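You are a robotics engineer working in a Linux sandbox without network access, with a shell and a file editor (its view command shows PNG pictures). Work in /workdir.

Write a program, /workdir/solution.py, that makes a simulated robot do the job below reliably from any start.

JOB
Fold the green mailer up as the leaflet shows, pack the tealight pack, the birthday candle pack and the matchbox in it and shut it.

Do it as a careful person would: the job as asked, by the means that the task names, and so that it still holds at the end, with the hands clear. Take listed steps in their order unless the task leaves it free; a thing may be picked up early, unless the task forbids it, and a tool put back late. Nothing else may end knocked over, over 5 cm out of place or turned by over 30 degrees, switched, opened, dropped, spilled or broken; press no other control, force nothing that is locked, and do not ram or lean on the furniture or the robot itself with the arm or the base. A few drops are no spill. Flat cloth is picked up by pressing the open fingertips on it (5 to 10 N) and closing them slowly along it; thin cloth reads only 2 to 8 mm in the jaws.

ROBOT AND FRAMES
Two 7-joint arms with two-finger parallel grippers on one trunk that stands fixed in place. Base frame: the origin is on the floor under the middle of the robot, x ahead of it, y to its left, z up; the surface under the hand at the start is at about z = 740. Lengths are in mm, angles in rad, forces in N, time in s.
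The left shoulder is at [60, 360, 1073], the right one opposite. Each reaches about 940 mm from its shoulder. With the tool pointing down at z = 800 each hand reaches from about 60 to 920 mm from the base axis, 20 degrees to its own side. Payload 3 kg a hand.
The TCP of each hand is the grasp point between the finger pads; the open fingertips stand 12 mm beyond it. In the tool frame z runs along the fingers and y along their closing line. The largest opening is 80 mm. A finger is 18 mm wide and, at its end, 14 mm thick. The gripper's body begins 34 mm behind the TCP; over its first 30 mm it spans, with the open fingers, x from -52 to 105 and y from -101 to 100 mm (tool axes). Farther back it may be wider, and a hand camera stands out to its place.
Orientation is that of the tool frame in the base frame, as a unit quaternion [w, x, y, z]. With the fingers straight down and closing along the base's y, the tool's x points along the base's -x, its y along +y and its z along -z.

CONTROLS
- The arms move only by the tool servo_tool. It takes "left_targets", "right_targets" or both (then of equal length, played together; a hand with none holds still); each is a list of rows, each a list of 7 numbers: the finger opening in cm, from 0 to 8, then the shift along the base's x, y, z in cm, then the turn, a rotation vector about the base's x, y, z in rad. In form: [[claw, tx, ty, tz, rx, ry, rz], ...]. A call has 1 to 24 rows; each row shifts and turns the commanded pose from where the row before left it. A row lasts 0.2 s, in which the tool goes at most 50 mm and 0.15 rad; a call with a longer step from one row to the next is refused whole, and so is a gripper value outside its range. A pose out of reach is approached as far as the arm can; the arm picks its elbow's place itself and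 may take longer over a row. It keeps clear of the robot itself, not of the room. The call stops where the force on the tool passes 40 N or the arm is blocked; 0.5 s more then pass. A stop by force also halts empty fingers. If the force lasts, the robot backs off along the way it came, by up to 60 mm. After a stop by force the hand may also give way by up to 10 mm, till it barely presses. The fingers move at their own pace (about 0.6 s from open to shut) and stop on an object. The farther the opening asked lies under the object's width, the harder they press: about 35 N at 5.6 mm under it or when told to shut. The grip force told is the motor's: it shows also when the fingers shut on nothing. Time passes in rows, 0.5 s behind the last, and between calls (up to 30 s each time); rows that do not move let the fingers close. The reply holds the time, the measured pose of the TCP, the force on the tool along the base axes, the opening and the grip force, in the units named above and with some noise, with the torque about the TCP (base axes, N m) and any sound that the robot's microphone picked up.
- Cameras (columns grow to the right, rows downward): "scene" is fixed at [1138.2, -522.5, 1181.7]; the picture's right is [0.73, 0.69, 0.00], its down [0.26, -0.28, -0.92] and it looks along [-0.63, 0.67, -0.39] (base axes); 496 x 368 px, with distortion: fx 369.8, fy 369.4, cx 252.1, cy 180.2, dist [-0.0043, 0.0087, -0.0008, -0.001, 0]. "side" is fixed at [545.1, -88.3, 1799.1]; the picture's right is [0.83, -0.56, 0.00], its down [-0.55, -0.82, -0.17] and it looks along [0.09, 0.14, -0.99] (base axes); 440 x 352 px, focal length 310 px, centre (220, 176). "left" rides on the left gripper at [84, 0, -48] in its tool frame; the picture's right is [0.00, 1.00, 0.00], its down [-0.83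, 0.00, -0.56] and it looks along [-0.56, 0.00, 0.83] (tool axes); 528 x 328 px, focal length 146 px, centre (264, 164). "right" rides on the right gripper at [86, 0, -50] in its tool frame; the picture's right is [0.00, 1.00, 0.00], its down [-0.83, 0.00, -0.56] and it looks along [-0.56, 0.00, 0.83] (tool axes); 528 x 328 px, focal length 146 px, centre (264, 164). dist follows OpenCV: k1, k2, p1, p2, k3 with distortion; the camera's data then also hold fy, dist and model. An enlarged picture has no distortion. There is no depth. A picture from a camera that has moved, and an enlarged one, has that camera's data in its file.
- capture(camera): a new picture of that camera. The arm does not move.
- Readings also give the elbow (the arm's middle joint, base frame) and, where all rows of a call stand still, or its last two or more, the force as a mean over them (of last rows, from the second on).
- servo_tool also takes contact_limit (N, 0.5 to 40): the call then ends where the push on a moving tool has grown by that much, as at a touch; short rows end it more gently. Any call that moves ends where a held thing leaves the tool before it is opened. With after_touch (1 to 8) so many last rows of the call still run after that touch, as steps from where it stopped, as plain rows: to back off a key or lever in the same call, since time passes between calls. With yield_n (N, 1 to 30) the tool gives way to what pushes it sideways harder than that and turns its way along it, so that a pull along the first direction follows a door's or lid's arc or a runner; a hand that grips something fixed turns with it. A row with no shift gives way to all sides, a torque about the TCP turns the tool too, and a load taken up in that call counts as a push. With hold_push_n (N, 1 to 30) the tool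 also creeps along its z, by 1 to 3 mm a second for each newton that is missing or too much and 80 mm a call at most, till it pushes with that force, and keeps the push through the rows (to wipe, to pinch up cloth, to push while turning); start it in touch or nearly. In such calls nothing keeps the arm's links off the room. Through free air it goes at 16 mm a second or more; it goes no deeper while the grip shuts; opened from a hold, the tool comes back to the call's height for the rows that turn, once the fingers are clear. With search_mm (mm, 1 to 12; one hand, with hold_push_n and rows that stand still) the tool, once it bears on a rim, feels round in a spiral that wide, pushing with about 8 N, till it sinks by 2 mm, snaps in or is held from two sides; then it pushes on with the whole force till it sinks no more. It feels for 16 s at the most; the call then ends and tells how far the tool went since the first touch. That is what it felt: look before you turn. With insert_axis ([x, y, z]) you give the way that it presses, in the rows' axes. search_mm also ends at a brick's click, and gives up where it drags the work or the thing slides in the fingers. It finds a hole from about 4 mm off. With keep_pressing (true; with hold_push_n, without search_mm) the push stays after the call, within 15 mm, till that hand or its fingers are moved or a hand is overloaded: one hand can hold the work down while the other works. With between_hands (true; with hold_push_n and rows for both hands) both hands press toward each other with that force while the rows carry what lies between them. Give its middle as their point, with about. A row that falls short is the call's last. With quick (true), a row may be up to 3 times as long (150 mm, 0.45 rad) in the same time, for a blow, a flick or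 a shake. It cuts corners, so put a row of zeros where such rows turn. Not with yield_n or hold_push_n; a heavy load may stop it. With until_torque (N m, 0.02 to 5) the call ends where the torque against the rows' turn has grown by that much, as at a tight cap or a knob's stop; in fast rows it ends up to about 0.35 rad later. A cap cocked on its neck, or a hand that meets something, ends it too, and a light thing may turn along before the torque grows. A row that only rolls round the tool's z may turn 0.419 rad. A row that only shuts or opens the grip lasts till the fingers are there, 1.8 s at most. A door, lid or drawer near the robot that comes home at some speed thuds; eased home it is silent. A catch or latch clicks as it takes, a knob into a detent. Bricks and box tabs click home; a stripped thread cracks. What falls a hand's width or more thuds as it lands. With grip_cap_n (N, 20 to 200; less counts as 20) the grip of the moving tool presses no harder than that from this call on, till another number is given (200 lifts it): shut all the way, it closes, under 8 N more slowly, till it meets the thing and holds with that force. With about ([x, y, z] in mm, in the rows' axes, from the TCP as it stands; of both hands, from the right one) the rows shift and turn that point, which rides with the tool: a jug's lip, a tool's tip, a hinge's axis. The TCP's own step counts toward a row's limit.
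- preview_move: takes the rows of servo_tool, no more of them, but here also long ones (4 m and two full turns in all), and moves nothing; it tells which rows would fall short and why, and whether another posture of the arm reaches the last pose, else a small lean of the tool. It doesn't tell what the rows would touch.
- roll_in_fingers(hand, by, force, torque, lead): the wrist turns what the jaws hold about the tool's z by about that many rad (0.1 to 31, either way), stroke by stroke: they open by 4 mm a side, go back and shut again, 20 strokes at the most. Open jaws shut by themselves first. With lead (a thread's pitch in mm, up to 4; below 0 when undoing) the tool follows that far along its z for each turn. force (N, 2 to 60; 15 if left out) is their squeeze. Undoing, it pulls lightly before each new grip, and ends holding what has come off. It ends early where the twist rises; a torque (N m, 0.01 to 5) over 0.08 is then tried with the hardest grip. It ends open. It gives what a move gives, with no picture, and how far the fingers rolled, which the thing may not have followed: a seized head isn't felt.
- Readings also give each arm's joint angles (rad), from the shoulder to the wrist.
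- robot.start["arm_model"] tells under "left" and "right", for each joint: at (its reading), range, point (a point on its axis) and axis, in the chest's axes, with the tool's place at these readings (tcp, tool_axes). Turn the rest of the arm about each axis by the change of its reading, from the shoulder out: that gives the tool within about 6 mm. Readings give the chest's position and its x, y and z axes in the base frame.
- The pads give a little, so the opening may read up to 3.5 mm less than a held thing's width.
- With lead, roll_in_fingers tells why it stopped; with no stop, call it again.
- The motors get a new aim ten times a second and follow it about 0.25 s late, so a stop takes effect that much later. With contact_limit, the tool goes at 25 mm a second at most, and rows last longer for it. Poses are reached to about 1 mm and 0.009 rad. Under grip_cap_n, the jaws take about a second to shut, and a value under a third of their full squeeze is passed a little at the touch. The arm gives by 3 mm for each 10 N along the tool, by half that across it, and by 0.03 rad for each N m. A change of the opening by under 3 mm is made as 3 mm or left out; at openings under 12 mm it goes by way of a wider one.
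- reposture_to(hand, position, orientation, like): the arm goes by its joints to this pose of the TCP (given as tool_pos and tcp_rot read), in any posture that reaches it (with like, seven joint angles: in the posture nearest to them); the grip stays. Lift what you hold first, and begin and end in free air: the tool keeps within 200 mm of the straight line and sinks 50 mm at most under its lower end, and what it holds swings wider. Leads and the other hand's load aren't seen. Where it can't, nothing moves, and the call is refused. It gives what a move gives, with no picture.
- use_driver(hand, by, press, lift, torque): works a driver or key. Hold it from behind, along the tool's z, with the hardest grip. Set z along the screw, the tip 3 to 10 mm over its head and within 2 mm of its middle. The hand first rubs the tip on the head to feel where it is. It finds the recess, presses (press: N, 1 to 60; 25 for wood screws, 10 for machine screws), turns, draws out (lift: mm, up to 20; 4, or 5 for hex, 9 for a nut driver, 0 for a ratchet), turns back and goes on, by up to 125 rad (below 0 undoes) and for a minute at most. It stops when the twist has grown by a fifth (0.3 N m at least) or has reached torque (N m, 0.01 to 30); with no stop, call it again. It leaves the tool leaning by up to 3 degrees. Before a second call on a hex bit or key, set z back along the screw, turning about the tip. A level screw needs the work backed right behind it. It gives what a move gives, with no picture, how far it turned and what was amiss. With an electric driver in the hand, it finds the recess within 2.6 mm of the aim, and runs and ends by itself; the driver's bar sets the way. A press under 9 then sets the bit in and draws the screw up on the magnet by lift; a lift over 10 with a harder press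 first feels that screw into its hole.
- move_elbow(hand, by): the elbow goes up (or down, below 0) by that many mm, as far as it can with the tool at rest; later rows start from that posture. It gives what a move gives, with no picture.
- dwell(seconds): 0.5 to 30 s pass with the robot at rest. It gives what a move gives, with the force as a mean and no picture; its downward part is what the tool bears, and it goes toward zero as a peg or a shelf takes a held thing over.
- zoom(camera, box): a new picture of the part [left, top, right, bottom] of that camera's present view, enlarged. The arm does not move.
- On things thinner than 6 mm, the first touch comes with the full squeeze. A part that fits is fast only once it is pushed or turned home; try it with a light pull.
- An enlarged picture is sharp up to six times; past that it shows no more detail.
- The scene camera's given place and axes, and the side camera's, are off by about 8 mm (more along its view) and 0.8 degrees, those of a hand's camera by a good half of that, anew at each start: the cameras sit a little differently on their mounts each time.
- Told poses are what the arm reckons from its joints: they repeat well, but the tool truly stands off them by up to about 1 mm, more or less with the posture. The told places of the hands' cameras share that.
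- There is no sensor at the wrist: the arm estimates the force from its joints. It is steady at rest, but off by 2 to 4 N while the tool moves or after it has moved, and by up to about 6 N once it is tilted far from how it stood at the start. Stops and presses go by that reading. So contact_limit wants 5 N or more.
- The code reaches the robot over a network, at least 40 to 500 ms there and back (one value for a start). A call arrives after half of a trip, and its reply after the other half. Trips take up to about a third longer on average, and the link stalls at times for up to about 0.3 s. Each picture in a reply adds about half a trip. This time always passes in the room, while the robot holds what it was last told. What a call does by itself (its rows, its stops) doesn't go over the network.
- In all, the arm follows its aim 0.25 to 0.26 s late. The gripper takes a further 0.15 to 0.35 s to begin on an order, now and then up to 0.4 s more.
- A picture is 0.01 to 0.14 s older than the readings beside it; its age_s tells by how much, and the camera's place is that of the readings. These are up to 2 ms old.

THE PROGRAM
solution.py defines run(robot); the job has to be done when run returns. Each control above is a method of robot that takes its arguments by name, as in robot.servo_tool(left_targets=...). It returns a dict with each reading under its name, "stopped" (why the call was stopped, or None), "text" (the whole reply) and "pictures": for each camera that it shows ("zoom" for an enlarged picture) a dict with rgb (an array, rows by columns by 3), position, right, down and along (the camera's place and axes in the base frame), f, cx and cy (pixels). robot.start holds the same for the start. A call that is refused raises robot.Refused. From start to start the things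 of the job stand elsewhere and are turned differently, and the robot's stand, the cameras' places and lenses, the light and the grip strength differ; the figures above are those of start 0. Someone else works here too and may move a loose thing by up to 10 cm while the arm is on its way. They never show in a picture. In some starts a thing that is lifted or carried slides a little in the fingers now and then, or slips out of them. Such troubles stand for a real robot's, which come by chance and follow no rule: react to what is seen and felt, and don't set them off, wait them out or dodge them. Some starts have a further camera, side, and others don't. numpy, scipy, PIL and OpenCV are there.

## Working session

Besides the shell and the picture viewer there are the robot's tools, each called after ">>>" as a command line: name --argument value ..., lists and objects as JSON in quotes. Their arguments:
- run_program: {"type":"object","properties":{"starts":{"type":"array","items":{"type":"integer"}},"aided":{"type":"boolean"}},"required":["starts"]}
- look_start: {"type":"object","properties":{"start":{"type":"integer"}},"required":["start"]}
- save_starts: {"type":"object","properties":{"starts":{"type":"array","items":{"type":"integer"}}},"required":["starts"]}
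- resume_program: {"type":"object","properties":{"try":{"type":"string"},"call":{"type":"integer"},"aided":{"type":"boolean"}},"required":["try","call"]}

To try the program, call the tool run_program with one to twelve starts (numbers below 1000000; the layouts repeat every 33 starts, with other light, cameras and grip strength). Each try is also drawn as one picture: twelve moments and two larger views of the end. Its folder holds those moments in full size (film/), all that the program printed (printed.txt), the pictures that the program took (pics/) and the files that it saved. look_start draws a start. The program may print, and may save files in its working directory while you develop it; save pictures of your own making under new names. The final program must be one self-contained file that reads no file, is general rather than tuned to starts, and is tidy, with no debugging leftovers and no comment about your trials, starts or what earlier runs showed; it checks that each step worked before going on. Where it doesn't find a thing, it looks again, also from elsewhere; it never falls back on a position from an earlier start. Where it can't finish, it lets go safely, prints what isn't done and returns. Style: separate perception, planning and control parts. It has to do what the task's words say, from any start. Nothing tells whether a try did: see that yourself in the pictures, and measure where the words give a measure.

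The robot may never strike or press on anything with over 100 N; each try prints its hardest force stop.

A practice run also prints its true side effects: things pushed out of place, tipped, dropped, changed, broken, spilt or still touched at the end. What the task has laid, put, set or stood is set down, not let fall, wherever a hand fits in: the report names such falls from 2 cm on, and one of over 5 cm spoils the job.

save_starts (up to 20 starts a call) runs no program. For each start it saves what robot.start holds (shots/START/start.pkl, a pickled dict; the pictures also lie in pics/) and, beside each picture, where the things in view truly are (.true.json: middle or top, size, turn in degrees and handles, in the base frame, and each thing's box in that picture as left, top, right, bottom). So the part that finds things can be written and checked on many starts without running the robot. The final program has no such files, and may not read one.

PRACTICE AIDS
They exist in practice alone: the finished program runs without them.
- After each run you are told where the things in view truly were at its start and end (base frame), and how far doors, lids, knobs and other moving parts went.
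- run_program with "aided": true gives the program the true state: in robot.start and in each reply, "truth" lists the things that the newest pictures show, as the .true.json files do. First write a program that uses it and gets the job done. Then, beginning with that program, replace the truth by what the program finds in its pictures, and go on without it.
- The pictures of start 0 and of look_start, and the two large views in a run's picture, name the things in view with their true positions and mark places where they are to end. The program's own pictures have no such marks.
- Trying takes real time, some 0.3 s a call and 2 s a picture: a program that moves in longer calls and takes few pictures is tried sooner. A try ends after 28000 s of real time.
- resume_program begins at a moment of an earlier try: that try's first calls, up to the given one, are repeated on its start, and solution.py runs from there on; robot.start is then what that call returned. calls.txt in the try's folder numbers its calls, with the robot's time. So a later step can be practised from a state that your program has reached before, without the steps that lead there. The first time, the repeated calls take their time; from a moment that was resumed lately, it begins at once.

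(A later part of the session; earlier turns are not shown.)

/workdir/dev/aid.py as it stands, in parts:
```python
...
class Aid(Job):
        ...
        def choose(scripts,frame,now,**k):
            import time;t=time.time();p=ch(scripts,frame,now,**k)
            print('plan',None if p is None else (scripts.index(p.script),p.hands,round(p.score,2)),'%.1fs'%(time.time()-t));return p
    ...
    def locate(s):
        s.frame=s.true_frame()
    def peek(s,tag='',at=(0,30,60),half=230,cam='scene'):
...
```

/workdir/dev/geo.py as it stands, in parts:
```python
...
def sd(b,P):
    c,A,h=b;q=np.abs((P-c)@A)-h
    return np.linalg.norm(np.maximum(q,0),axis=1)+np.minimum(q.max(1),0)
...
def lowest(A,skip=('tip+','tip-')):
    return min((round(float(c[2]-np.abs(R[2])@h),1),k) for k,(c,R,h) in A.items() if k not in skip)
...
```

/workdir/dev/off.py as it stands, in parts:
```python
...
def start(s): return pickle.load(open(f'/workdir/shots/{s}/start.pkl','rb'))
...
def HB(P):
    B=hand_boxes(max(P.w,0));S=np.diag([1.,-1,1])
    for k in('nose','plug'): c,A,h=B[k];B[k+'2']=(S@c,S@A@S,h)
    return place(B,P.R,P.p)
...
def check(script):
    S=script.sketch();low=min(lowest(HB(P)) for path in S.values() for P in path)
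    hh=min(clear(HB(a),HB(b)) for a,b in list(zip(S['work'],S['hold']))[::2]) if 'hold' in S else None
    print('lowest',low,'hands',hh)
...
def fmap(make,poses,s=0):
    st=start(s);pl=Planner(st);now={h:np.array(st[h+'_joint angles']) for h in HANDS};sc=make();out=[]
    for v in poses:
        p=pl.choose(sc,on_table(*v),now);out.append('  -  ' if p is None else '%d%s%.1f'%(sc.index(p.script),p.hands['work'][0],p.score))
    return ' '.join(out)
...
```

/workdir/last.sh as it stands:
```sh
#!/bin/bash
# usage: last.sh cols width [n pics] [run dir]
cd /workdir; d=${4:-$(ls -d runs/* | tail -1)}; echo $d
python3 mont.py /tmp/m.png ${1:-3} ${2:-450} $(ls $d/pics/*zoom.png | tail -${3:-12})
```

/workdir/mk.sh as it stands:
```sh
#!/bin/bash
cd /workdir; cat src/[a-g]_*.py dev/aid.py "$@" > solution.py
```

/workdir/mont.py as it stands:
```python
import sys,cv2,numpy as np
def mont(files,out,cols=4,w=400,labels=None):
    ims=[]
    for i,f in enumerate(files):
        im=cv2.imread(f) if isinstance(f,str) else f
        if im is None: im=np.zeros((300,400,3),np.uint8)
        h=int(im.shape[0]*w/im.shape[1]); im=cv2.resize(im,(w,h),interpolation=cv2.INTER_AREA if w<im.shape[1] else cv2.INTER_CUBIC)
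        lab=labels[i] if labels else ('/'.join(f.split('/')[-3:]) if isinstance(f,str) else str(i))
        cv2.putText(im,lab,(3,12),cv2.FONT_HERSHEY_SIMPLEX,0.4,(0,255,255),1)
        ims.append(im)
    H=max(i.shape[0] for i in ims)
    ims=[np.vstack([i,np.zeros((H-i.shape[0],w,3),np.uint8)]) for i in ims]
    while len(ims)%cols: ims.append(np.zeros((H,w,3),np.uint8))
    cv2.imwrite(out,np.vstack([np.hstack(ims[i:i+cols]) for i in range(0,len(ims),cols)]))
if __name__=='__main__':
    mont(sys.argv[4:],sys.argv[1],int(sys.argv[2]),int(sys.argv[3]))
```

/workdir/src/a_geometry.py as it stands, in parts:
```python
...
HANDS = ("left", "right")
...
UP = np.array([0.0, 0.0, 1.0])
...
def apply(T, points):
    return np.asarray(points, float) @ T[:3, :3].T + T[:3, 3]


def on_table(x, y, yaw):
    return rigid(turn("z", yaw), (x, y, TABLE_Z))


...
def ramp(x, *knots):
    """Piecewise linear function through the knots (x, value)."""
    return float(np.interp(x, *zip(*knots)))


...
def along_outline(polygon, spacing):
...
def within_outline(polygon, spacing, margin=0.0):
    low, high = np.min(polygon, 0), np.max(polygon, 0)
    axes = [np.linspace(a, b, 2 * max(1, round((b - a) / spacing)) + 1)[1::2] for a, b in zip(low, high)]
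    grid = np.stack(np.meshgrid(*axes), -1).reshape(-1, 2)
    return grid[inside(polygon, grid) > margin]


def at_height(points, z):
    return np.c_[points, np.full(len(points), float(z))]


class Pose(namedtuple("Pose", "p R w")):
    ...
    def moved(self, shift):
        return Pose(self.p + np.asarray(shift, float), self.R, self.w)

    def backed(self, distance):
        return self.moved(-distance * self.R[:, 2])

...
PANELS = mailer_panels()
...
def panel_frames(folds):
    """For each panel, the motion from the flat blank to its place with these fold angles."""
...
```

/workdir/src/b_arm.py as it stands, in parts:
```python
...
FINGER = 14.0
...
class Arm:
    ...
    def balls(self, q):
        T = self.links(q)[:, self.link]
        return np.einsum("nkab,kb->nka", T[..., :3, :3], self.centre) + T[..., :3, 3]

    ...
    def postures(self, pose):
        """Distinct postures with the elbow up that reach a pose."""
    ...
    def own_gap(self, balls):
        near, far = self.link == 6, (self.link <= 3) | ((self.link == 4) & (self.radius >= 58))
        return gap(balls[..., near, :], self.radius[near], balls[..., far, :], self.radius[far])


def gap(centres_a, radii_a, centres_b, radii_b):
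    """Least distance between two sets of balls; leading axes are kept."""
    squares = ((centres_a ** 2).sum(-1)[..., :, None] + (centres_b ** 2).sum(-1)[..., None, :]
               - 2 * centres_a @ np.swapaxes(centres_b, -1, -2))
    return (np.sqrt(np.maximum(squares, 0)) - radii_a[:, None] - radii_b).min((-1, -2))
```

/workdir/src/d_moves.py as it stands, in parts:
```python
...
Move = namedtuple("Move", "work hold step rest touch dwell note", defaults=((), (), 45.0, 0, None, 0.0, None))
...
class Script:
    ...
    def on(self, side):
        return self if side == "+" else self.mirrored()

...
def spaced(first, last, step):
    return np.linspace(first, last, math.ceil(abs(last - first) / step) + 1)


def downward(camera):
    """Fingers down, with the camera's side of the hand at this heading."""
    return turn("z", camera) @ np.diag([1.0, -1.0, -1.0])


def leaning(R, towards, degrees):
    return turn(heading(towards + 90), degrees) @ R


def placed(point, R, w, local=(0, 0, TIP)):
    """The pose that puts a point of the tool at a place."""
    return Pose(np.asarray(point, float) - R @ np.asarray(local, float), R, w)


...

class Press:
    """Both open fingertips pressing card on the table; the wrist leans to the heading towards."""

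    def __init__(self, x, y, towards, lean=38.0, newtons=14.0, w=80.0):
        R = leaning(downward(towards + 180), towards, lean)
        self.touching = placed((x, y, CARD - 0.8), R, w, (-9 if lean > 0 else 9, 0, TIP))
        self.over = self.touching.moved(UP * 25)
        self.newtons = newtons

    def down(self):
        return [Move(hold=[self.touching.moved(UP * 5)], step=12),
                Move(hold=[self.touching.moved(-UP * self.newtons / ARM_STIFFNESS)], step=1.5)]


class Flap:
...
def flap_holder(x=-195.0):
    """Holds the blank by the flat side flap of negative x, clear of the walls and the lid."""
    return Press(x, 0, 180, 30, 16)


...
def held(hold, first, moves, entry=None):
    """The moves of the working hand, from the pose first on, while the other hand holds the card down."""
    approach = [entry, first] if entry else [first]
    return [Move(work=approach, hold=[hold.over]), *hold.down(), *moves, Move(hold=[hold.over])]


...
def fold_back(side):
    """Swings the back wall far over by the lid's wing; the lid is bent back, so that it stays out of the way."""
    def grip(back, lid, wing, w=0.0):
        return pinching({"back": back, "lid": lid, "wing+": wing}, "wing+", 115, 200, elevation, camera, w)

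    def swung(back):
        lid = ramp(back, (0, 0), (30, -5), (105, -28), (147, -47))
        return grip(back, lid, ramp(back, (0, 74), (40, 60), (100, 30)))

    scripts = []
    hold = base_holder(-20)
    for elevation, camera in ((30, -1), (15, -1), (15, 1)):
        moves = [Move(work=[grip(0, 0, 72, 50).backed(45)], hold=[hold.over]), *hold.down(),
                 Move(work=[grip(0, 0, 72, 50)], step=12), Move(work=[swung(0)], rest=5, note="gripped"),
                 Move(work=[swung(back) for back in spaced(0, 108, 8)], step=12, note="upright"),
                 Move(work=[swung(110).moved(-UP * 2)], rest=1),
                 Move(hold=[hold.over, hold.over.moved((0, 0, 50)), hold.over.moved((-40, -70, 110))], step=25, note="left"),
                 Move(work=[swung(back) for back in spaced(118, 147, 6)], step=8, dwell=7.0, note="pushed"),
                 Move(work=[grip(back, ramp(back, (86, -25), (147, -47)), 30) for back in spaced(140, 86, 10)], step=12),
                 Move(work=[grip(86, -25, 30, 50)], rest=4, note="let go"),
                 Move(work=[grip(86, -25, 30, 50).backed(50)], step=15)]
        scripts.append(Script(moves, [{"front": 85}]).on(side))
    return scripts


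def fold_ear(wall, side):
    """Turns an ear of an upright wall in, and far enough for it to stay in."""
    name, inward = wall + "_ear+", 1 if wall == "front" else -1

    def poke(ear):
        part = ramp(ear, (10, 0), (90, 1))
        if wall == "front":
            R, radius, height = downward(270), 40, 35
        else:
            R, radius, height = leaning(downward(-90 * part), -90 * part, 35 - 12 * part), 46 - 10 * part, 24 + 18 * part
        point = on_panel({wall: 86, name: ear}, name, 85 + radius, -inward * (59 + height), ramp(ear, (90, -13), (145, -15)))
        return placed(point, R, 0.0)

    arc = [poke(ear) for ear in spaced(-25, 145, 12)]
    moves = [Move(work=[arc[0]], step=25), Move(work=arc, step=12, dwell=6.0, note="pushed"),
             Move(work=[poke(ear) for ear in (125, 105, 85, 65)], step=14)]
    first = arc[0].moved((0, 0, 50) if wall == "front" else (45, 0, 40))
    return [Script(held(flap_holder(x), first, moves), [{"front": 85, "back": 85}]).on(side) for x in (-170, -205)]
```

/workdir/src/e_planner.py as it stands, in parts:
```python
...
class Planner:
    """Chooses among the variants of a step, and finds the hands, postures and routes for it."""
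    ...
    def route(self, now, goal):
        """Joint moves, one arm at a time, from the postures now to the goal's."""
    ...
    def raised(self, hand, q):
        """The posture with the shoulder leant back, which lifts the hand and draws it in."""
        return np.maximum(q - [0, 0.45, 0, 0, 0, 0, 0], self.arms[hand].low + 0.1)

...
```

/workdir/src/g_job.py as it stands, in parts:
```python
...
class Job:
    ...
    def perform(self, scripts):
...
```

>>> resume_program --try "032_start8" --call 44 --aided true

```text
start 8: the program ran to its end; ended at 139 s after 34 calls; force stops 0; side effects: none; picture: runs/033_start8/film.png
truly, at the start (base frame, mm): green mailer middle [536.0, 137.0, 741.0], turned -71.0 degrees; tealight pack middle [744.0, -168.0, 749.0], turned 167.0 degrees; green mailer inside top [540.0, 139.0, 743.0], turned -71.0 degrees; birthday candle pack middle [743.0, -15.0, 748.0], turned 124.0 degrees; matchbox middle [812.0, 34.0, 748.0], turned 137.0 degrees; green mailer left back ear middle [586.0, 272.0, 741.0], turned to 0.0 degrees (shut 90.0, open 0.0); green mailer left wall top middle [486.0, 286.0, 741.0], turned to 0.0 degrees (shut 90.0, open 0.0); green mailer left outer wall middle [498.0, 252.0, 741.0], turned to -0.0 degrees (shut 90.0, open 0.0); green mailer left inner wall middle [475.0, 319.0, 741.0], turned to 0.0 degrees (shut 90.0, open 0.0); green mailer left lid wing middle [676.0, 292.0, 741.0], turned to 0.0 degrees (shut 90.0, open 0.0); green mailer back wall middle [623.0, 167.0, 741.0], turned to -0.0 degrees (shut 90.0, open 0.0); green mailer right inner wall middle [598.0, -45.0, 741.0], turned to 0.0 degrees (shut 90.0, open 0.0); green mailer left front ear middle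 [415.0, 214.0, 741.0], turned to -0.0 degrees (shut 90.0, open 0.0); green mailer right wall top middle [587.0, -11.0, 741.0], turned to 0.0 degrees (shut 90.0, open 0.0); green mailer lid middle [708.0, 196.0, 741.0], turned to -0.0 degrees (shut 90.0, open 0.0); green mailer right outer wall middle [575.0, 23.0, 741.0], turned to -0.0 degrees (shut 90.0, open 0.0)
truly, at the end (base frame, mm): green mailer middle [545.0, 132.0, 741.0], turned -67.0 degrees; tealight pack middle [744.0, -168.0, 749.0], turned 167.0 degrees; green mailer inside top [549.0, 134.0, 743.0], turned -67.0 degrees; birthday candle pack middle [743.0, -15.0, 748.0], turned 124.0 degrees; matchbox middle [812.0, 34.0, 748.0], turned 137.0 degrees; green mailer tuck flap middle [682.0, 190.0, 927.0], turned to 0.0 degrees (shut 90.0, open 0.0); green mailer left lid wing middle [591.0, 255.0, 863.0], turned to 42.2 degrees (shut 90.0, open 0.0); green mailer lid middle [640.0, 172.0, 854.0], turned to -19.7 degrees (shut 90.0, open 0.0); green mailer front wall middle [487.0, 108.0, 773.0], turned to 83.7 degrees (shut 90.0, open 0.0); green mailer right lid wing middle [680.0, 79.0, 854.0], turned to 0.0 degrees (shut 90.0, open 0.0); green mailer right front ear middle [530.0, 6.0, 772.0], turned to -0.9 degrees (shut 90.0, open 0.0); green mailer left back ear middle [564.0, 261.0, 772.0], turned to -1.4 degrees (shut 90.0, open 0.0); green mailer left front ear middle [444.0, 211.0, 772.0], turned to -0.9 degrees (shut 90.0, open 0.0); green mailer back wall middle [606.0, 158.0, 773.0], turned to 77.8 degrees (shut 90.0, open 0.0); green mailer right back ear middle [649.0, 55.0, 772.0], turned to -1.2 degrees (shut 90.0, open 0.0); green mailer right outer wall middle [592.0, 21.0, 742.0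], turned to 0.1 degrees (shut 90.0, open 0.0)
truly, parts that move: green mailer left back ear turns from 90 (shut) to 0 (open) degrees: 0 at the start, -10.7 to 0 on the way, -1.4 at the end; green mailer left wall top turns from 90 (shut) to 0 (open) degrees: 0 at the start, 0 to 0.3 on the way, 0.3 at the end; green mailer left outer wall turns from 90 (shut) to 0 (open) degrees: -0 at the start, -0 to 2.5 on the way, 0.5 at the end; green mailer left inner wall turns from 90 (shut) to 0 (open) degrees: 0 at the start, 0 to 0 on the way, 0 at the end; green mailer left lid wing turns from 90 (shut) to 0 (open) degrees: 0 at the start, 0 to 125.3 on the way, 42.2 at the end; green mailer back wall turns from 90 (shut) to 0 (open) degrees: -0 at the start, -0 to 96.9 on the way, 77.8 at the end; green mailer right inner wall turns from 90 (shut) to 0 (open) degrees: 0 at the start, 0 to 0 on the way, 0 at the end; green mailer left front ear turns from 90 (shut) to 0 (open) degrees: -0 at the start, -0.9 to -0 on the way, -0.9 at the end
plan (0, {'work': 'left', 'hold': 'right'}, 0.95) 0.2s
#14 gripped | wing-=74 front=84 fe+=-1 fe-=-1 | box [-0.1  0.1  1. ] 0 0 | l[-1.2  1.8  0. ] r[ 0.4 -5.3 13.1] w 2.8 79.9
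#18 upright | wing-=30 lid=-13 back=95 front=84 fe+=-1 fe-=-1 | box [-1.3 -3.7  1. ] 2 0 | l[-1.2  4.8  4.8] r[ 0.9 -4.3 11.7] w 2.9 79.9
#22 left | wing-=29 lid=-13 back=97 front=84 fe+=-1 fe-=-1 | box [-0.4 -4.   2. ] 2 0 | l[-2.1  3.4 14.1] r[-1.8 -0.6 -0.1] w 2.9 79.9
#26 pushed | wing-=23 lid=-39 back=139 be-=-11 front=84 fe+=-1 fe-=-1 outer-=2 | box [4.4 3.9 5. ] 6 3 | l[ 3.5 -3.9 12.6] r[-0.8 -1.7  0. ] w 2.8 79.9
#30 let go | wing-=42 lid=-20 back=78 be-=-1 front=84 fe+=-1 fe-=-1 | box [6.9 2.  1. ] 4 0 | l[1.4 1.5 0.4] r[-1.5 -1.8 -0.4] w 49.6 79.9
#34 back done | wing-=42 lid=-20 back=78 be+=-1 be-=-1 front=84 fe+=-1 fe-=-1 | box [6.9 2.  1. ] 4 0 | l[1.8 1.  0.2] r[ 0.1 -0.9 -0.3] w 49.6 79.9
```

```bash
cd /workdir; python3 - <<'E'
s=open('src/d_moves.py').read()
s=s.replace("(105, -28), (147, -47))\n","(105, -28), (155, -52))\n").replace("spaced(0, 108, 8)","spaced(0, 116, 8)").replace("swung(110).moved(-UP * 2)","swung(118)").replace("spaced(118, 147, 6)","spaced(122, 154, 6)")
s=s.replace("ramp(back, (86, -25), (147, -47)), 30) for back in spaced(140, 86, 10)","ramp(back, (90, -25), (155, -52)), 30) for back in spaced(145, 90, 10)").replace("grip(86, -25, 30, 50)","grip(90, -25, 30, 50)")
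s=s.replace("def fold_ear(wall, side):","def fold_ear(wall, side, upright):").replace("{wall: 86, name: ear}","{wall: upright, name: ear}").replace('''[{"front": 85, "back": 85}]).on(side) for x in (-170, -205)]''','''[{"front": 85, "back": 80, "lid": -18}]).on(side) for x in (-170, -205)]''')
s=s.replace("ramp(ear, (90, -13), (145, -15))","ramp(ear, (0, -14), (90, -12), (145, -7))")
open('src/d_moves.py','w').write(s)
E
cat > dev/x3.py <<'E'
def main(j):
    for wall,side in(('front','+'),('front','-'),('back','+'),('back','-')):
        j.locate();j.peek('start');j.perform(fold_ear(wall,side,j.tfolds[wall]));j.peek('ear done')
E
./mk.sh dev/x3.py; tail -1 runs/033_start8/calls.txt
```

```text
78 139.2 s capture
```

>>> resume_program --try "033_start8" --call 78 --aided true

```text
start 8: the program ran to its end; ended at 250 s after 70 calls; force stops 0; side effects: none; picture: runs/034_start8/film.png
truly, at the start (base frame, mm): green mailer middle [536.0, 137.0, 741.0], turned -71.0 degrees; tealight pack middle [744.0, -168.0, 749.0], turned 167.0 degrees; green mailer inside top [540.0, 139.0, 743.0], turned -71.0 degrees; birthday candle pack middle [743.0, -15.0, 748.0], turned 124.0 degrees; matchbox middle [812.0, 34.0, 748.0], turned 137.0 degrees; green mailer left back ear middle [586.0, 272.0, 741.0], turned to 0.0 degrees (shut 90.0, open 0.0); green mailer left wall top middle [486.0, 286.0, 741.0], turned to 0.0 degrees (shut 90.0, open 0.0); green mailer left outer wall middle [498.0, 252.0, 741.0], turned to -0.0 degrees (shut 90.0, open 0.0); green mailer left inner wall middle [475.0, 319.0, 741.0], turned to 0.0 degrees (shut 90.0, open 0.0); green mailer left lid wing middle [676.0, 292.0, 741.0], turned to 0.0 degrees (shut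 90.0, open 0.0); green mailer back wall middle [623.0, 167.0, 741.0], turned to -0.0 degrees (shut 90.0, open 0.0); green mailer right inner wall middle [598.0, -45.0, 741.0], turned to 0.0 degrees (shut 90.0, open 0.0); green mailer left front ear middle [415.0, 214.0, 741.0], turned to -0.0 degrees (shut 90.0, open 0.0); green mailer right wall top middle [587.0, -11.0, 741.0], turned to 0.0 degrees (shut 90.0, open 0.0); green mailer lid middle [708.0, 196.0, 741.0], turned to -0.0 degrees (shut 90.0, open 0.0); green mailer right outer wall middle [575.0, 23.0, 741.0], turned to -0.0 degrees (shut 90.0, open 0.0)
truly, at the end (base frame, mm): green mailer middle [593.0, 146.0, 742.0], turned -69.0 degrees; tealight pack middle [744.0, -168.0, 749.0], turned 167.0 degrees; green mailer inside top [597.0, 148.0, 743.0], turned -69.0 degrees; birthday candle pack middle [738.0, -16.0, 748.0], turned 113.0 degrees; matchbox middle [812.0, 34.0, 748.0], turned 137.0 degrees; green mailer right lid wing middle [760.0, 102.0, 829.0], turned to -18.7 degrees (shut 90.0, open 0.0); green mailer tuck flap middle [782.0, 217.0, 890.0], turned to 0.0 degrees (shut 90.0, open 0.0); green mailer left lid wing middle [678.0, 279.0, 848.0], turned to 42.5 degrees (shut 90.0, open 0.0); green mailer lid middle [720.0, 194.0, 835.0], turned to -20.0 degrees (shut 90.0, open 0.0); green mailer right back ear middle [673.0, 83.0, 782.0], turned to 84.6 degrees (shut 90.0, open 0.0); green mailer left front ear middle [502.0, 230.0, 773.0], turned to 12.7 degrees (shut 90.0, open 0.0); green mailer right front ear middle [576.0, 21.0, 773.0], turned to 3.5 degrees (shut 90.0, open 0.0); green mailer left back ear middle [624.0, 277.0, 768.0], turned to -0.2 degrees (shut 90.0, open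 0.0); green mailer left inner wall middle [526.0, 326.0, 741.0], turned to 0.1 degrees (shut 90.0, open 0.0); green mailer back wall middle [664.0, 173.0, 770.0], turned to 60.0 degrees (shut 90.0, open 0.0); green mailer left wall top middle [538.0, 293.0, 742.0], turned to -0.1 degrees (shut 90.0, open 0.0)
truly, parts that move: green mailer left back ear turns from 90 (shut) to 0 (open) degrees: 0 at the start, -10.7 to 0 on the way, -0.2 at the end; green mailer left wall top turns from 90 (shut) to 0 (open) degrees: 0 at the start, -0.3 to 1.3 on the way, -0.1 at the end; green mailer left outer wall turns from 90 (shut) to 0 (open) degrees: -0 at the start, -0 to 2.5 on the way, 0 at the end; green mailer left inner wall turns from 90 (shut) to 0 (open) degrees: 0 at the start, 0 to 1.2 on the way, 0.1 at the end; green mailer left lid wing turns from 90 (shut) to 0 (open) degrees: 0 at the start, 0 to 73.7 on the way, 42.5 at the end; green mailer back wall turns from 90 (shut) to 0 (open) degrees: -0 at the start, -0 to 96.9 on the way, 60 at the end; green mailer right inner wall turns from 90 (shut) to 0 (open) degrees: 0 at the start, 0 to 1.3 on the way, 0 at the end; green mailer left front ear turns from 90 (shut) to 0 (open) degrees: -0 at the start, -1.3 to 12.8 on the way, 12.7 at the end
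#5 start | wing-=42 lid=-20 front=84 fe+=-1 be-=-1 fe-=-1 back=78 be+=-1 | box [ 0.2 -0.4  1. ] 0 0 | l[ 1.6 -0.   0.7] r[ 0.2 -1.1 -0.3] w 49.6 79.9
plan (0, {'work': 'right', 'hold': 'left'}, 1.02) 0.2s
#16 pushed | wing-=42? lid=-20? front=121 fe+=2 be-=-1 fe-=-1 back=77 be+=-1 top+=1 | box [-2.8 10.6  1. ] 2 0 | l[-1.4  3.  20.4] r[ 0.8 -1.1  2.6] w 79.7 0.0
#21 ear done | wing-=42 lid=-20 front=84 fe+=4 be-=-1 fe-=-1 back=76 be+=-1 top+=1? inner+=1? | box [-2.1 20.1  1. ] 7 0 | l[-1.5 -0.5 -1.1] r[-2.9 -0.1 -0.1] w 79.7 0.0
#25 start | wing-=42 lid=-20 front=84 fe+=4 be-=-1 fe-=-1 back=76 be+=-1 top+=1? inner+=1? | box [-0.2  0.1  1. ] -0 0 | l[-1.5 -0.3 -1.1] r[-2.9  0.3 -0.1] w 79.7 0.0
plan (0, {'work': 'left', 'hold': 'right'}, 1.05) 0.2s
#36 pushed | wing-=42? lid=-20? front=93 fe+=4 be-=-1 fe-=13 back=74 be+=-1 top-=1 | box [12.7 26.2  2. ] -9 0 | l[-1.7  0.1 -0.1] r[ 4.2 -2.  12.7] w 0.0 79.9
#41 ear done | wing-=42 lid=-20 front=84 fe+=4 be-=-1? fe-=13 back=73 be+=-1 top-=1? inner-=1? | box [11.5 28.   1. ] -10 0 | l[-0.1 -0.5 -2.1] r[-2.7 -1.1 -1.1] w 0.0 79.9
#45 start | wing-=42 lid=-20 front=84 fe+=4 be-=-1? fe-=13 back=73 be+=-1 top-=1? inner-=1? | box [-0.3 -0.1  1. ] -0 0 | l[ 0.  -0.5 -2.1] r[-2.5 -1.5 -1.1] w 0.0 79.9
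plan (1, {'work': 'right', 'hold': 'left'}, 0.78) 0.3s
#59 pushed | wing-=42? lid=-20? front=84? wing+=-19 fe+=4 fe-=13 back=61 be+=144 outer-=2 | box [-0.3 -0.1  5. ] 1 2 | l[ 1.6 -4.5 22. ] r[0.1 0.4 1.3] w 79.9 0.0
#64 ear done | wing-=42 lid=-20 front=84? wing+=-19 fe+=4 fe-=13 back=60 be+=85 | box [-0.3 -0.1  2. ] 1 0 | l[-1.1 -0.1 -1.4] r[-0.8  0.5 -0.1] w 79.9 0.0
#68 start | wing-=42 lid=-20 front=84? wing+=-19 fe+=4 fe-=13 back=60 be+=85 | box [-0.2 -0.4  2. ] 0 0 | l[-1.1 -0.1 -1.4] r[-0.8  0.5 -0.1] w 79.9 0.0
plan (1, {'work': 'left', 'hold': 'right'}, 0.78) 0.3s
FAILURE no free way for the arms
#70 failed | wing-=42 lid=-20 front=84? wing+=-19 fe+=4 fe-=13 back=60 be+=85 | box [-0.2 -0.4  2. ] 0 0 | l[-1.1 -0.1 -1.4] r[-0.8  0.5 -0.1] w 79.9 0.0
```

```bash
cd /workdir; ./last.sh 3 520 10; python3 mont.py /tmp/m.png 3 520 $(ls runs/034_start8/pics/*zoom.png | tail -11 | sed -n '2p;5p;8p;9p;3p;6p')
```

```text
runs/034_start8
```

View /tmp/m.png

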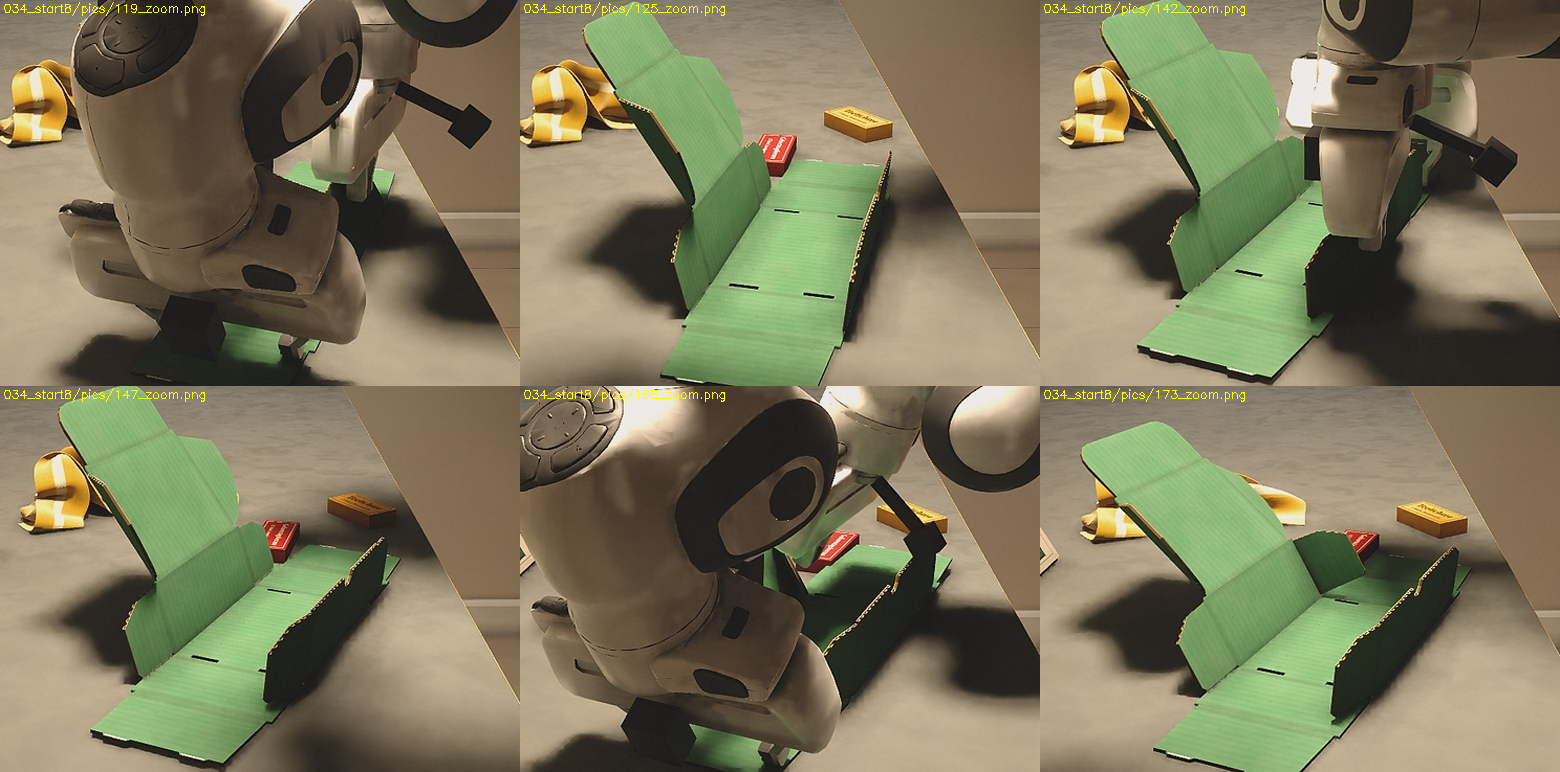

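```bash
cd /workdir; python3 - <<'E'
s=open('src/d_moves.py').read()
s=s.replace("class Press:",'''def poking(point, push, R):
    """The shut fingertips behind a point of a panel that they push along its normal push."""
    local = R.T @ push
    return placed(point - push * (9 * abs(local[0]) + FINGER * abs(local[1])), R, 0.0)


class Press:''')
open('src/d_moves.py','w').write(s)
E
cat > /tmp/t.py <<'E'
exec(open('/workdir/dev/off.py').read())
CO={n:at_height(np.vstack([along_outline(p.outline,4),within_outline(p.outline,14)]),1.5) for n,p in PANELS.items()}
def pose(wall,e,hd,t,r,h):
    name=wall+'_ear+';T=panel_frames({wall:84,name:e})[name];sg=-1 if wall=='front' else 1
    return poking(apply(T,(85+r,sg*(59+h),0)),T[:3,2],leaning(downward(hd),hd,t))
for wall,other in(('back',0),('front',72)):
  name=wall+'_ear+';K=(0,20,40,60,80,100,122);C=[]
  for e in K:
    folds={'front':84,'back':83,'lid':-10,'back_ear+':other,'front_ear+':other,name:e}
    F=panel_frames(folds);own=apply(F[name],CO[name]);pts=np.vstack([apply(F[n],CO[n]) for n in F if n!=name and '-' not in n])
    c={}
    for hd,t,r,h in itertools.product(range(15,-106,-15),(5,15,25,35),(42,48),(16,22,28,34,40)):
        A=HB(pose(wall,e,hd,t,r,h))
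        g=min(sd(b,pts).min()-1.5 for k,b in A.items());g=min(g,lowest(A)[0]-2)
        o=min(sd(b,own).min()-1.5+(8 if k[:3]=='fin' else 4 if k[:4]=='root' else 0) for k,b in A.items() if k[:3]!='tip')
        c[hd,t,r,h]=(min(g,o,11)-.22*h*abs(math.cos(math.radians(e))),round(g,1),round(o,1))
    C.append(c)
  best={k:(v[0],[k]) for k,v in C[0].items()}
  for c in C[1:]:
    nb={}
    for k,v in c.items():
        p=max(best,key=lambda j:best[j][0]-((k[0]-j[0])/22)**2-((k[1]-j[1])/12)**2-((k[3]-j[3])/9)**2-.3*(k[2]!=j[2]))
        nb[k]=(best[p][0]+v[0]-((k[0]-p[0])/22)**2-((k[1]-p[1])/12)**2-((k[3]-p[3])/9)**2,best[p][1]+[k])
    best=nb
  path=max(best.values())[1]
  print(wall,[(e,k,c[k][1:]) for e,k,c in zip(K,path,C)])
E
time python3 /tmp/t.py | sed 's/np.float64//g'
```

```text
back [(0, (-15, 35, 48, 16), (0.9, (2.8))), (20, (-15, 35, 48, 22), ((6.1), (6.5))), (40, (-15, 35, 48, 28), ((11.6), (11.5))), (60, (-15, 25, 48, 28), ((11.7), (13.8))), (80, (-45, 15, 48, 34), ((11.6), (12.2))), (100, (-45, 15, 48, 34), ((12.3), (15.5))), (122, (-60, 15, 48, 34), ((13.0), (16.9)))]
front [(0, (-45, 25, 48, 16), ((14.5), (11.7))), (20, (-45, 25, 42, 16), ((10.6), (11.0))), (40, (-30, 25, 42, 16), ((12.4), (11.5))), (60, (-30, 25, 42, 22), ((12.6), (13.7))), (80, (-30, 25, 42, 28), ((14.1), (11.6))), (100, (-30, 35, 42, 34), ((14.2), (12.0))), (122, (-30, 35, 48, 40), ((8.5), (8.5)))]
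real	0m13.469s
user	0m13.496s
sys	0m0.067s
```

```bash
cd /workdir; python3 - <<'E'
s=open('src/d_moves.py').read()
a=s.index('def fold_ear')
s=s[:a]+'''EAR_POKES = {  # by the ear's angle: the wrist's heading and lean, and the reach and height of the touch on the ear
    "front": ((0, -40, 25, 45, 16), (40, -32, 25, 43, 16), (80, -30, 27, 43, 28), (125, -32, 33, 47, 39)),
    "back": ((0, -12, 35, 49, 19), (40, -15, 33, 48, 26), (60, -20, 25, 48, 29), (85, -42, 16, 48, 34), (125, -60, 15, 47, 34)),
}


def fold_ear(wall, side, folds):
    """Turns an ear of an upright wall in, and far enough for it to stay in. A high push would tip the wall."""
    name, sign = wall + "_ear+", 1 if wall == "back" else -1

    def poke(ear):
        towards, lean, reach, height = (np.interp(ear, *np.array(EAR_POKES[wall]).T[[0, k]]) for k in (1, 2, 3, 4))
        T = panel_frames({wall: folds[wall], name: ear})[name]
        return poking(apply(T, (85 + reach, sign * (59 + height), 0)), T[:3, 2], leaning(downward(towards), towards, lean))

    behind = poke(0).moved((2, 14 * sign, 0))
    moves = [Move(work=[behind], step=20), Move(work=[poke(ear) for ear in spaced(0, 126, 9)], step=9, dwell=6.0, note="pushed"),
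             Move(work=[poke(ear) for ear in (110, 90, 70, 55)] + [poke(55).backed(40)], step=14)]
    states = [{"front": 85, "back": 82, "lid": -12}]
    return [Script(held(flap_holder(x), behind.moved((35, 0, 35)), moves), states).on(side) for x in (-170, -205)]
'''
s=s.replace('''                 Move(work=[grip(back, ramp(back, (90, -25), (155, -52)), 30) for back in spaced(145, 90, 10)], step=12),
                 Move(work=[grip(90, -25, 30, 50)], rest=4, note="let go"),
                 Move(work=[grip(90, -25, 30, 50).backed(50)], step=15)]''','''                 Move(work=[grip(back, ramp(back, (105, 3), (155, -52)), 25) for back in spaced(148, 105, 8)], step=10, dwell=3.0,
                      note="straight"),
                 Move(work=[grip(86, -10, 30)], step=10), Move(work=[grip(86, -10, 30, 50)], rest=4, note="let go"),
                 Move(work=[grip(86, -10, 30, 50).backed(50)], step=15)]''')
open('src/d_moves.py','w').write(s)
E
cat > /tmp/t.py <<'E'
exec(open('/workdir/dev/off.py').read())
PS=[(565,136,-64),(524,130,-62),(536,137,-71),(520,230,-66),(570,260,-65),(600,200,-65),(600,100,-75),(480,-170,-112),(520,0,-90)]
f={'front':84,'back':83}
for n,m in(('back-',lambda:fold_back('-')),('back+',lambda:fold_back('+')),('fe+',lambda:fold_ear('front','+',f)),('fe-',lambda:fold_ear('front','-',f)),('be+',lambda:fold_ear('back','+',f)),('be-',lambda:fold_ear('back','-',f))):
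    print('%-7s'%n,fmap(m,PS),end='');check(m()[0])
E
python3 /tmp/t.py
cat > dev/x3.py <<'E'
def main(j):
    j.locate();j.perform(fold_back('-'));j.peek('back done')
    for wall,side in(('back','+'),('front','+'),('back','-'),('front','-')):
        j.locate();j.perform(fold_ear(wall,side,j.tfolds));j.peek('ear done')
E
./mk.sh dev/x3.py
```

```text
back-   1l0.6 1l0.2 1l1.0 0l1.0 1l1.0 1l1.0 1l1.0   -   1l1.0lowest (14.4, 'fin+') hands (-0.3, 'palm', 'palm3')
back+     -     -     -     -     -     -     -   0r0.5 1r1.0lowest (14.4, 'fin+') hands (-0.3, 'palm', 'palm3')
fe+     0r1.0 0r1.0 0r1.0 0r1.0 0r1.0 0r1.0 0r1.0   -   0r0.7lowest (12.0, 'fin+') hands (157.1, 'blk', 'cam')
fe-       -     -     -     -     -   1l0.4 1l0.6 0l1.0 1l0.7lowest (12.0, 'fin+') hands (157.1, 'blk', 'cam')
be+     0r1.0 0r1.0 0r1.0 0r1.0   -     -   0r1.0 0r1.0 0r1.0lowest (5.6, 'cam') hands (92.2, 'palm2', 'cam')
be-     0l1.0 1l0.8 0l1.0 0l1.0 0l1.0 0l1.0 0l1.0 0l1.0 0l1.0lowest (5.6, 'cam') hands (92.2, 'palm2', 'cam')
```

>>> resume_program --try "032_start8" --call 44 --aided true

```text
start 8: the program ran to its end; ended at 230 s after 87 calls; force stops 0; side effects: none; picture: runs/035_start8/film.png
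truly, at the start (base frame, mm): green mailer middle [536.0, 137.0, 741.0], turned -71.0 degrees; tealight pack middle [744.0, -168.0, 749.0], turned 167.0 degrees; green mailer inside top [540.0, 139.0, 743.0], turned -71.0 degrees; birthday candle pack middle [743.0, -15.0, 748.0], turned 124.0 degrees; matchbox middle [812.0, 34.0, 748.0], turned 137.0 degrees; green mailer left back ear middle [586.0, 272.0, 741.0], turned to 0.0 degrees (shut 90.0, open 0.0); green mailer left wall top middle [486.0, 286.0, 741.0], turned to 0.0 degrees (shut 90.0, open 0.0); green mailer left outer wall middle [498.0, 252.0, 741.0], turned to -0.0 degrees (shut 90.0, open 0.0); green mailer left inner wall middle [475.0, 319.0, 741.0], turned to 0.0 degrees (shut 90.0, open 0.0); green mailer left lid wing middle [676.0, 292.0, 741.0], turned to 0.0 degrees (shut 90.0, open 0.0); green mailer back wall middle [623.0, 167.0, 741.0], turned to -0.0 degrees (shut 90.0, open 0.0); green mailer right inner wall middle [598.0, -45.0, 741.0], turned to 0.0 degrees (shut 90.0, open 0.0); green mailer left front ear middle [415.0, 214.0, 741.0], turned to -0.0 degrees (shut 90.0, open 0.0); green mailer right wall top middle [587.0, -11.0, 741.0], turned to 0.0 degrees (shut 90.0, open 0.0); green mailer lid middle [708.0, 196.0, 741.0], turned to -0.0 degrees (shut 90.0, open 0.0); green mailer right outer wall middle [575.0, 23.0, 741.0], turned to -0.0 degrees (shut 90.0, open 0.0)
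truly, at the end (base frame, mm): green mailer middle [535.0, 144.0, 742.0], turned -86.0 degrees; tealight pack middle [744.0, -168.0, 749.0], turned 167.0 degrees; green mailer inside top [539.0, 144.0, 743.0], turned -86.0 degrees; birthday candle pack middle [743.0, -15.0, 748.0], turned 124.0 degrees; matchbox middle [812.0, 34.0, 748.0], turned 137.0 degrees; green mailer left lid wing middle [634.0, 245.0, 858.0], turned to 47.5 degrees (shut 90.0, open 0.0); green mailer right lid wing middle [662.0, 52.0, 847.0], turned to 0.0 degrees (shut 90.0, open 0.0); green mailer right front ear middle [500.0, 48.0, 778.0], turned to 71.4 degrees (shut 90.0, open 0.0); green mailer tuck flap middle [709.0, 157.0, 913.0], turned to -0.1 degrees (shut 90.0, open 0.0); green mailer right back ear middle [593.0, 48.0, 778.0], turned to 54.3 degrees (shut 90.0, open 0.0); green mailer lid middle [654.0, 153.0, 846.0], turned to -17.7 degrees (shut 90.0, open 0.0); green mailer left front ear middle [460.0, 250.0, 772.0], turned to -0.8 degrees (shut 90.0, open 0.0); green mailer left back ear middle [597.0, 260.0, 770.0], turned to -0.8 degrees (shut 90.0, open 0.0); green mailer left wall top middle [523.0, 301.0, 742.0], turned to -0.3 degrees (shut 90.0, open 0.0); green mailer left inner wall middle [521.0, 336.0, 742.0], turned to 0.3 degrees (shut 90.0, open 0.0); green mailer front wall middle [468.0, 139.0, 773.0], turned to 76.4 degrees (shut 90.0, open 0.0)
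truly, parts that move: green mailer left back ear turns from 90 (shut) to 0 (open) degrees: 0 at the start, -14.2 to 0 on the way, -0.8 at the end; green mailer left wall top turns from 90 (shut) to 0 (open) degrees: 0 at the start, -0.3 to 1 on the way, -0.3 at the end; green mailer left outer wall turns from 90 (shut) to 0 (open) degrees: -0 at the start, -0 to 2.5 on the way, 0 at the end; green mailer left inner wall turns from 90 (shut) to 0 (open) degrees: 0 at the start, 0 to 0.9 on the way, 0.3 at the end; green mailer left lid wing turns from 90 (shut) to 0 (open) degrees: 0 at the start, 0 to 74 on the way, 47.5 at the end; green mailer back wall turns from 90 (shut) to 0 (open) degrees: -0 at the start, -0 to 107.3 on the way, 68.2 at the end; green mailer right inner wall turns from 90 (shut) to 0 (open) degrees: 0 at the start, 0 to 0.2 on the way, 0.2 at the end; green mailer left front ear turns from 90 (shut) to 0 (open) degrees: -0 at the start, -0.9 to -0 on the way, -0.8 at the end
plan (1, {'work': 'left', 'hold': 'right'}, 0.98) 0.4s
#16 gripped | wing-=74 front=84 fe+=-1 fe-=-1 | box [0.3 1.  1. ] 0 0 | l[0.2 1.5 0.6] r[ 0.  -3.9 15.3] w 2.8 79.9
#20 upright | wing-=31 lid=-19 back=105 front=84 fe+=-1 fe-=-1 | box [-1.3 -0.5  1. ] 1 0 | l[-0.5  6.1  1.5] r[-0.7 -5.1 14.4] w 3.1 79.9
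#24 left | wing-=33 lid=-14 back=100 front=84 fe+=-1 fe-=-1 outer-=1 | box [  0.5 -17.    3. ] -2 1 | l[-0.5  1.7  7.4] r[-0.8 -0.2 -0.2] w 2.8 79.9
#28 pushed | wing-=29 lid=-37 back=140 be-=-14 front=84 fe+=-1 fe-=-1 outer-=2 | box [ 5.3 -2.8  5. ] 1 3 | l[ 3.3 -2.4 17. ] r[-0.8 -0.7  0. ] w 2.9 79.9
#32 straight | wing-=37 lid=-12 back=116 be-=-1 front=84 fe+=-1 fe-=-1 outer-=1 | box [-3.2  0.1  8. ] -12 5 | l[ 1.3 -1.   1.9] r[-0.4 -0.7  0.2] w 2.8 79.9
#36 let go | wing-=47 lid=-18 back=80 be-=-1 front=84 fe+=-1 fe-=-1 top-=1 | box [-8.  -4.6  1. ] -15 0 | l[ 1.4 -0.2 -0.2] r[-0.7 -0.9  0.1] w 49.6 79.9
#40 back done | wing-=47 lid=-18 back=80 be+=-1 be-=-1? front=84 fe+=-1 fe-=-1? top-=1? inner-=1? | box [-8.  -4.6  1. ] -15 0 | l[1.8 1.8 0.1] r[-1.2 -2.7 -0.4] w 49.6 79.9
plan (0, {'work': 'right', 'hold': 'left'}, 0.99) 0.2s
#58 pushed | wing-=47? lid=-18? back=70 be+=119 be-=-1 front=84 fe+=-1 fe-=-1 | box [-0.  -0.5  2. ] 0 0 | l[ 0.3 -3.6 18. ] r[-1.4 -2.2  0. ] w 79.5 0.0
#63 ear done | wing-=47 lid=-18 back=68 be+=54 be-=-1 front=84? fe+=-1 fe-=-1 | box [0.1 0.4 2. ] 0 0 | l[-0.4  1.8  1. ] r[-1.1 -1.9  0.7] w 79.7 0.0
plan (0, {'work': 'right', 'hold': 'left'}, 1.03) 0.2s
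#78 pushed | wing-=47? lid=-18? back=68 be+=54 be-=-1 front=81 fe+=123 fe-=-1 outer-=2 | box [0. 1. 6.] 0 3 | l[ 2.6 -2.4 19.5] r[ 1.9 -0.7  0.8] w 79.5 0.0
#83 ear done | wing-=48 lid=-18 back=68 be+=54 be-=-1 front=76 fe+=71 fe-=-1 | box [0. 1. 2.] 0 0 | l[0.1 0.3 0.9] r[-0.6 -0.7  0.2] w 79.7 0.0
plan (0, {'work': 'left', 'hold': 'right'}, 1.01) 0.2s
FAILURE no free way for the arms
#87 failed | wing-=48 lid=-18 back=68 be+=54 be-=-1 front=76 fe+=71 fe-=-1 | box [0.  0.1 2. ] 0 0 | l[0.1 0.3 0.9] r[-0.6 -0.7  0.2] w 79.7 0.0
```

```bash
cd /workdir; cat > /tmp/t.py <<'E'
exec(open('/workdir/dev/off.py').read())
st=start(8);pl=Planner(st);now={h:np.array(st[h+'_joint angles']) for h in HANDS};F=on_table(535,144,-86);f={'front':84,'back':68}
for a in(('back','+'),('front','+')):
    p=pl.choose(fold_ear(*a,f),F,now);now={h:p.postures[h][-1] for h in HANDS}
p=pl.choose(fold_ear('back','-',f),F,now);goal={h:p.postures[h][0] for h in HANDS}
print(now,goal)
try: print(pl.route(now,goal))
except Failure as e: print(e)
for h in HANDS:
    arm=pl.arms[h];o=HANDS[h=='left'];other=pl.arms[o]
    for nm,a,b in [('direct',now[h],goal[h]),('up',now[h],pl.raised(h,now[h])),('r-r',pl.raised(h,now[h]),pl.raised(h,goal[h])),('down',pl.raised(h,goal[h]),goal[h])]+[('park',now[h],k) for k in pl.parks[h]]+[('unpark',k,goal[h]) for k in pl.parks[h]]:
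        B=arm.balls(np.linspace(a,b,9));m=arm.link>=3
        print(h,nm,((B[:,m,2]-arm.radius[m]).min(1)-740).round(0),gap(B,arm.radius,other.balls(now[o]),other.radius).round(0),arm.own_gap(B).min().round(0))
E
python3 /tmp/t.py
```

```text
{'left': array([-1.1, -0.4,  1. ,  2.4,  0.9,  1.2,  1. ]), 'right': array([-1. ,  0.5,  1.7,  2.3, -0.6,  0.5, -0. ])} {'left': array([-1.6,  0.8,  1.7,  2.2, -0.4,  0.8, -1. ]), 'right': array([0.3, 0.1, 0.2, 2.1, 0.6, 0.8, 1.6])}
no free way for the arms
left direct [300. 262. 232. 211. 200. 204. 224. 262. 300.] [211. 215. 225. 243. 226. 219. 225. 246. 279.] 170.0
left up [300. 309. 318. 327. 335. 344. 353. 361. 369.] [211. 208. 205. 202. 199. 195. 192. 188. 184.] 172.0
left r-r [369. 333. 303. 278. 260. 250. 253. 273. 299.] [184. 195. 194. 193. 194. 199. 207. 222. 243.] 170.0
left down [299. 302. 304. 306. 309. 311. 308. 304. 300.] [243. 252. 262. 270. 272. 273. 275. 277. 279.] 170.0
left park [300. 320. 343. 369. 397. 426. 453. 479. 501.] [211. 223. 240. 268. 290. 305. 324. 354. 388.] 154.0
left park [300. 327. 360. 397. 435. 474. 510. 536. 528.] [211. 200. 198. 210. 207. 221. 253. 302. 357.] 130.0
left park [300. 324. 350. 378. 406. 436. 464. 492. 516.] [211. 254. 301. 343. 352. 362. 373. 384. 388.] 154.0
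left unpark [501. 434. 357. 278. 213. 176. 178. 227. 300.] [388. 350. 310. 287. 272. 262. 261. 274. 279.] 154.0
left unpark [528. 509. 435. 346. 261. 202. 186. 225. 300.] [357. 294. 234. 202. 193. 198. 217. 255. 279.] 130.0
left unpark [516. 439. 355. 276. 215. 182. 188. 234. 300.] [388. 388. 388. 388. 388. 371. 337. 312. 279.] 154.0
right direct [300. 251. 217. 198. 195. 204. 225. 257. 300.] [211. 205. 195. 192. 202. 222. 221. 197. 192.] 162.0
right up [300. 296. 291. 286. 281. 276. 271. 266. 261.] [211. 210. 209. 209. 209. 209. 208. 204. 200.] 162.0
right r-r [261. 269. 288. 318. 345. 378. 419. 469. 526.] [200. 206. 184. 173. 180. 203. 221. 206. 228.] 162.0
right down [526. 499. 472. 444. 415. 387. 358. 329. 300.] [228. 222. 219. 218. 214. 214. 203. 195. 192.] 170.0
right park [300. 238. 212. 222. 260. 316. 380. 444. 501.] [211. 273. 333. 364. 371. 357. 352. 357. 373.] 154.0
right park [300. 235. 217. 244. 302. 375. 450. 515. 528.] [211. 263. 289. 315. 327. 326. 325. 347. 402.] 130.0
right park [300. 248. 225. 233. 267. 321. 385. 453. 516.] [211. 291. 384. 433. 419. 407. 396. 386. 370.] 154.0
right unpark [501. 479. 455. 429. 402. 375. 349. 324. 300.] [373. 380. 385. 387. 386. 382. 320. 251. 192.] 154.0
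right unpark [528. 547. 521. 491. 456. 419. 381. 341. 300.] [402. 391. 381. 370. 358. 330. 296. 235. 192.] 130.0
right unpark [516. 489. 460. 430. 401. 373. 347. 323. 300.] [370. 386. 392. 395. 394. 389. 381. 283. 192.] 154.0
```

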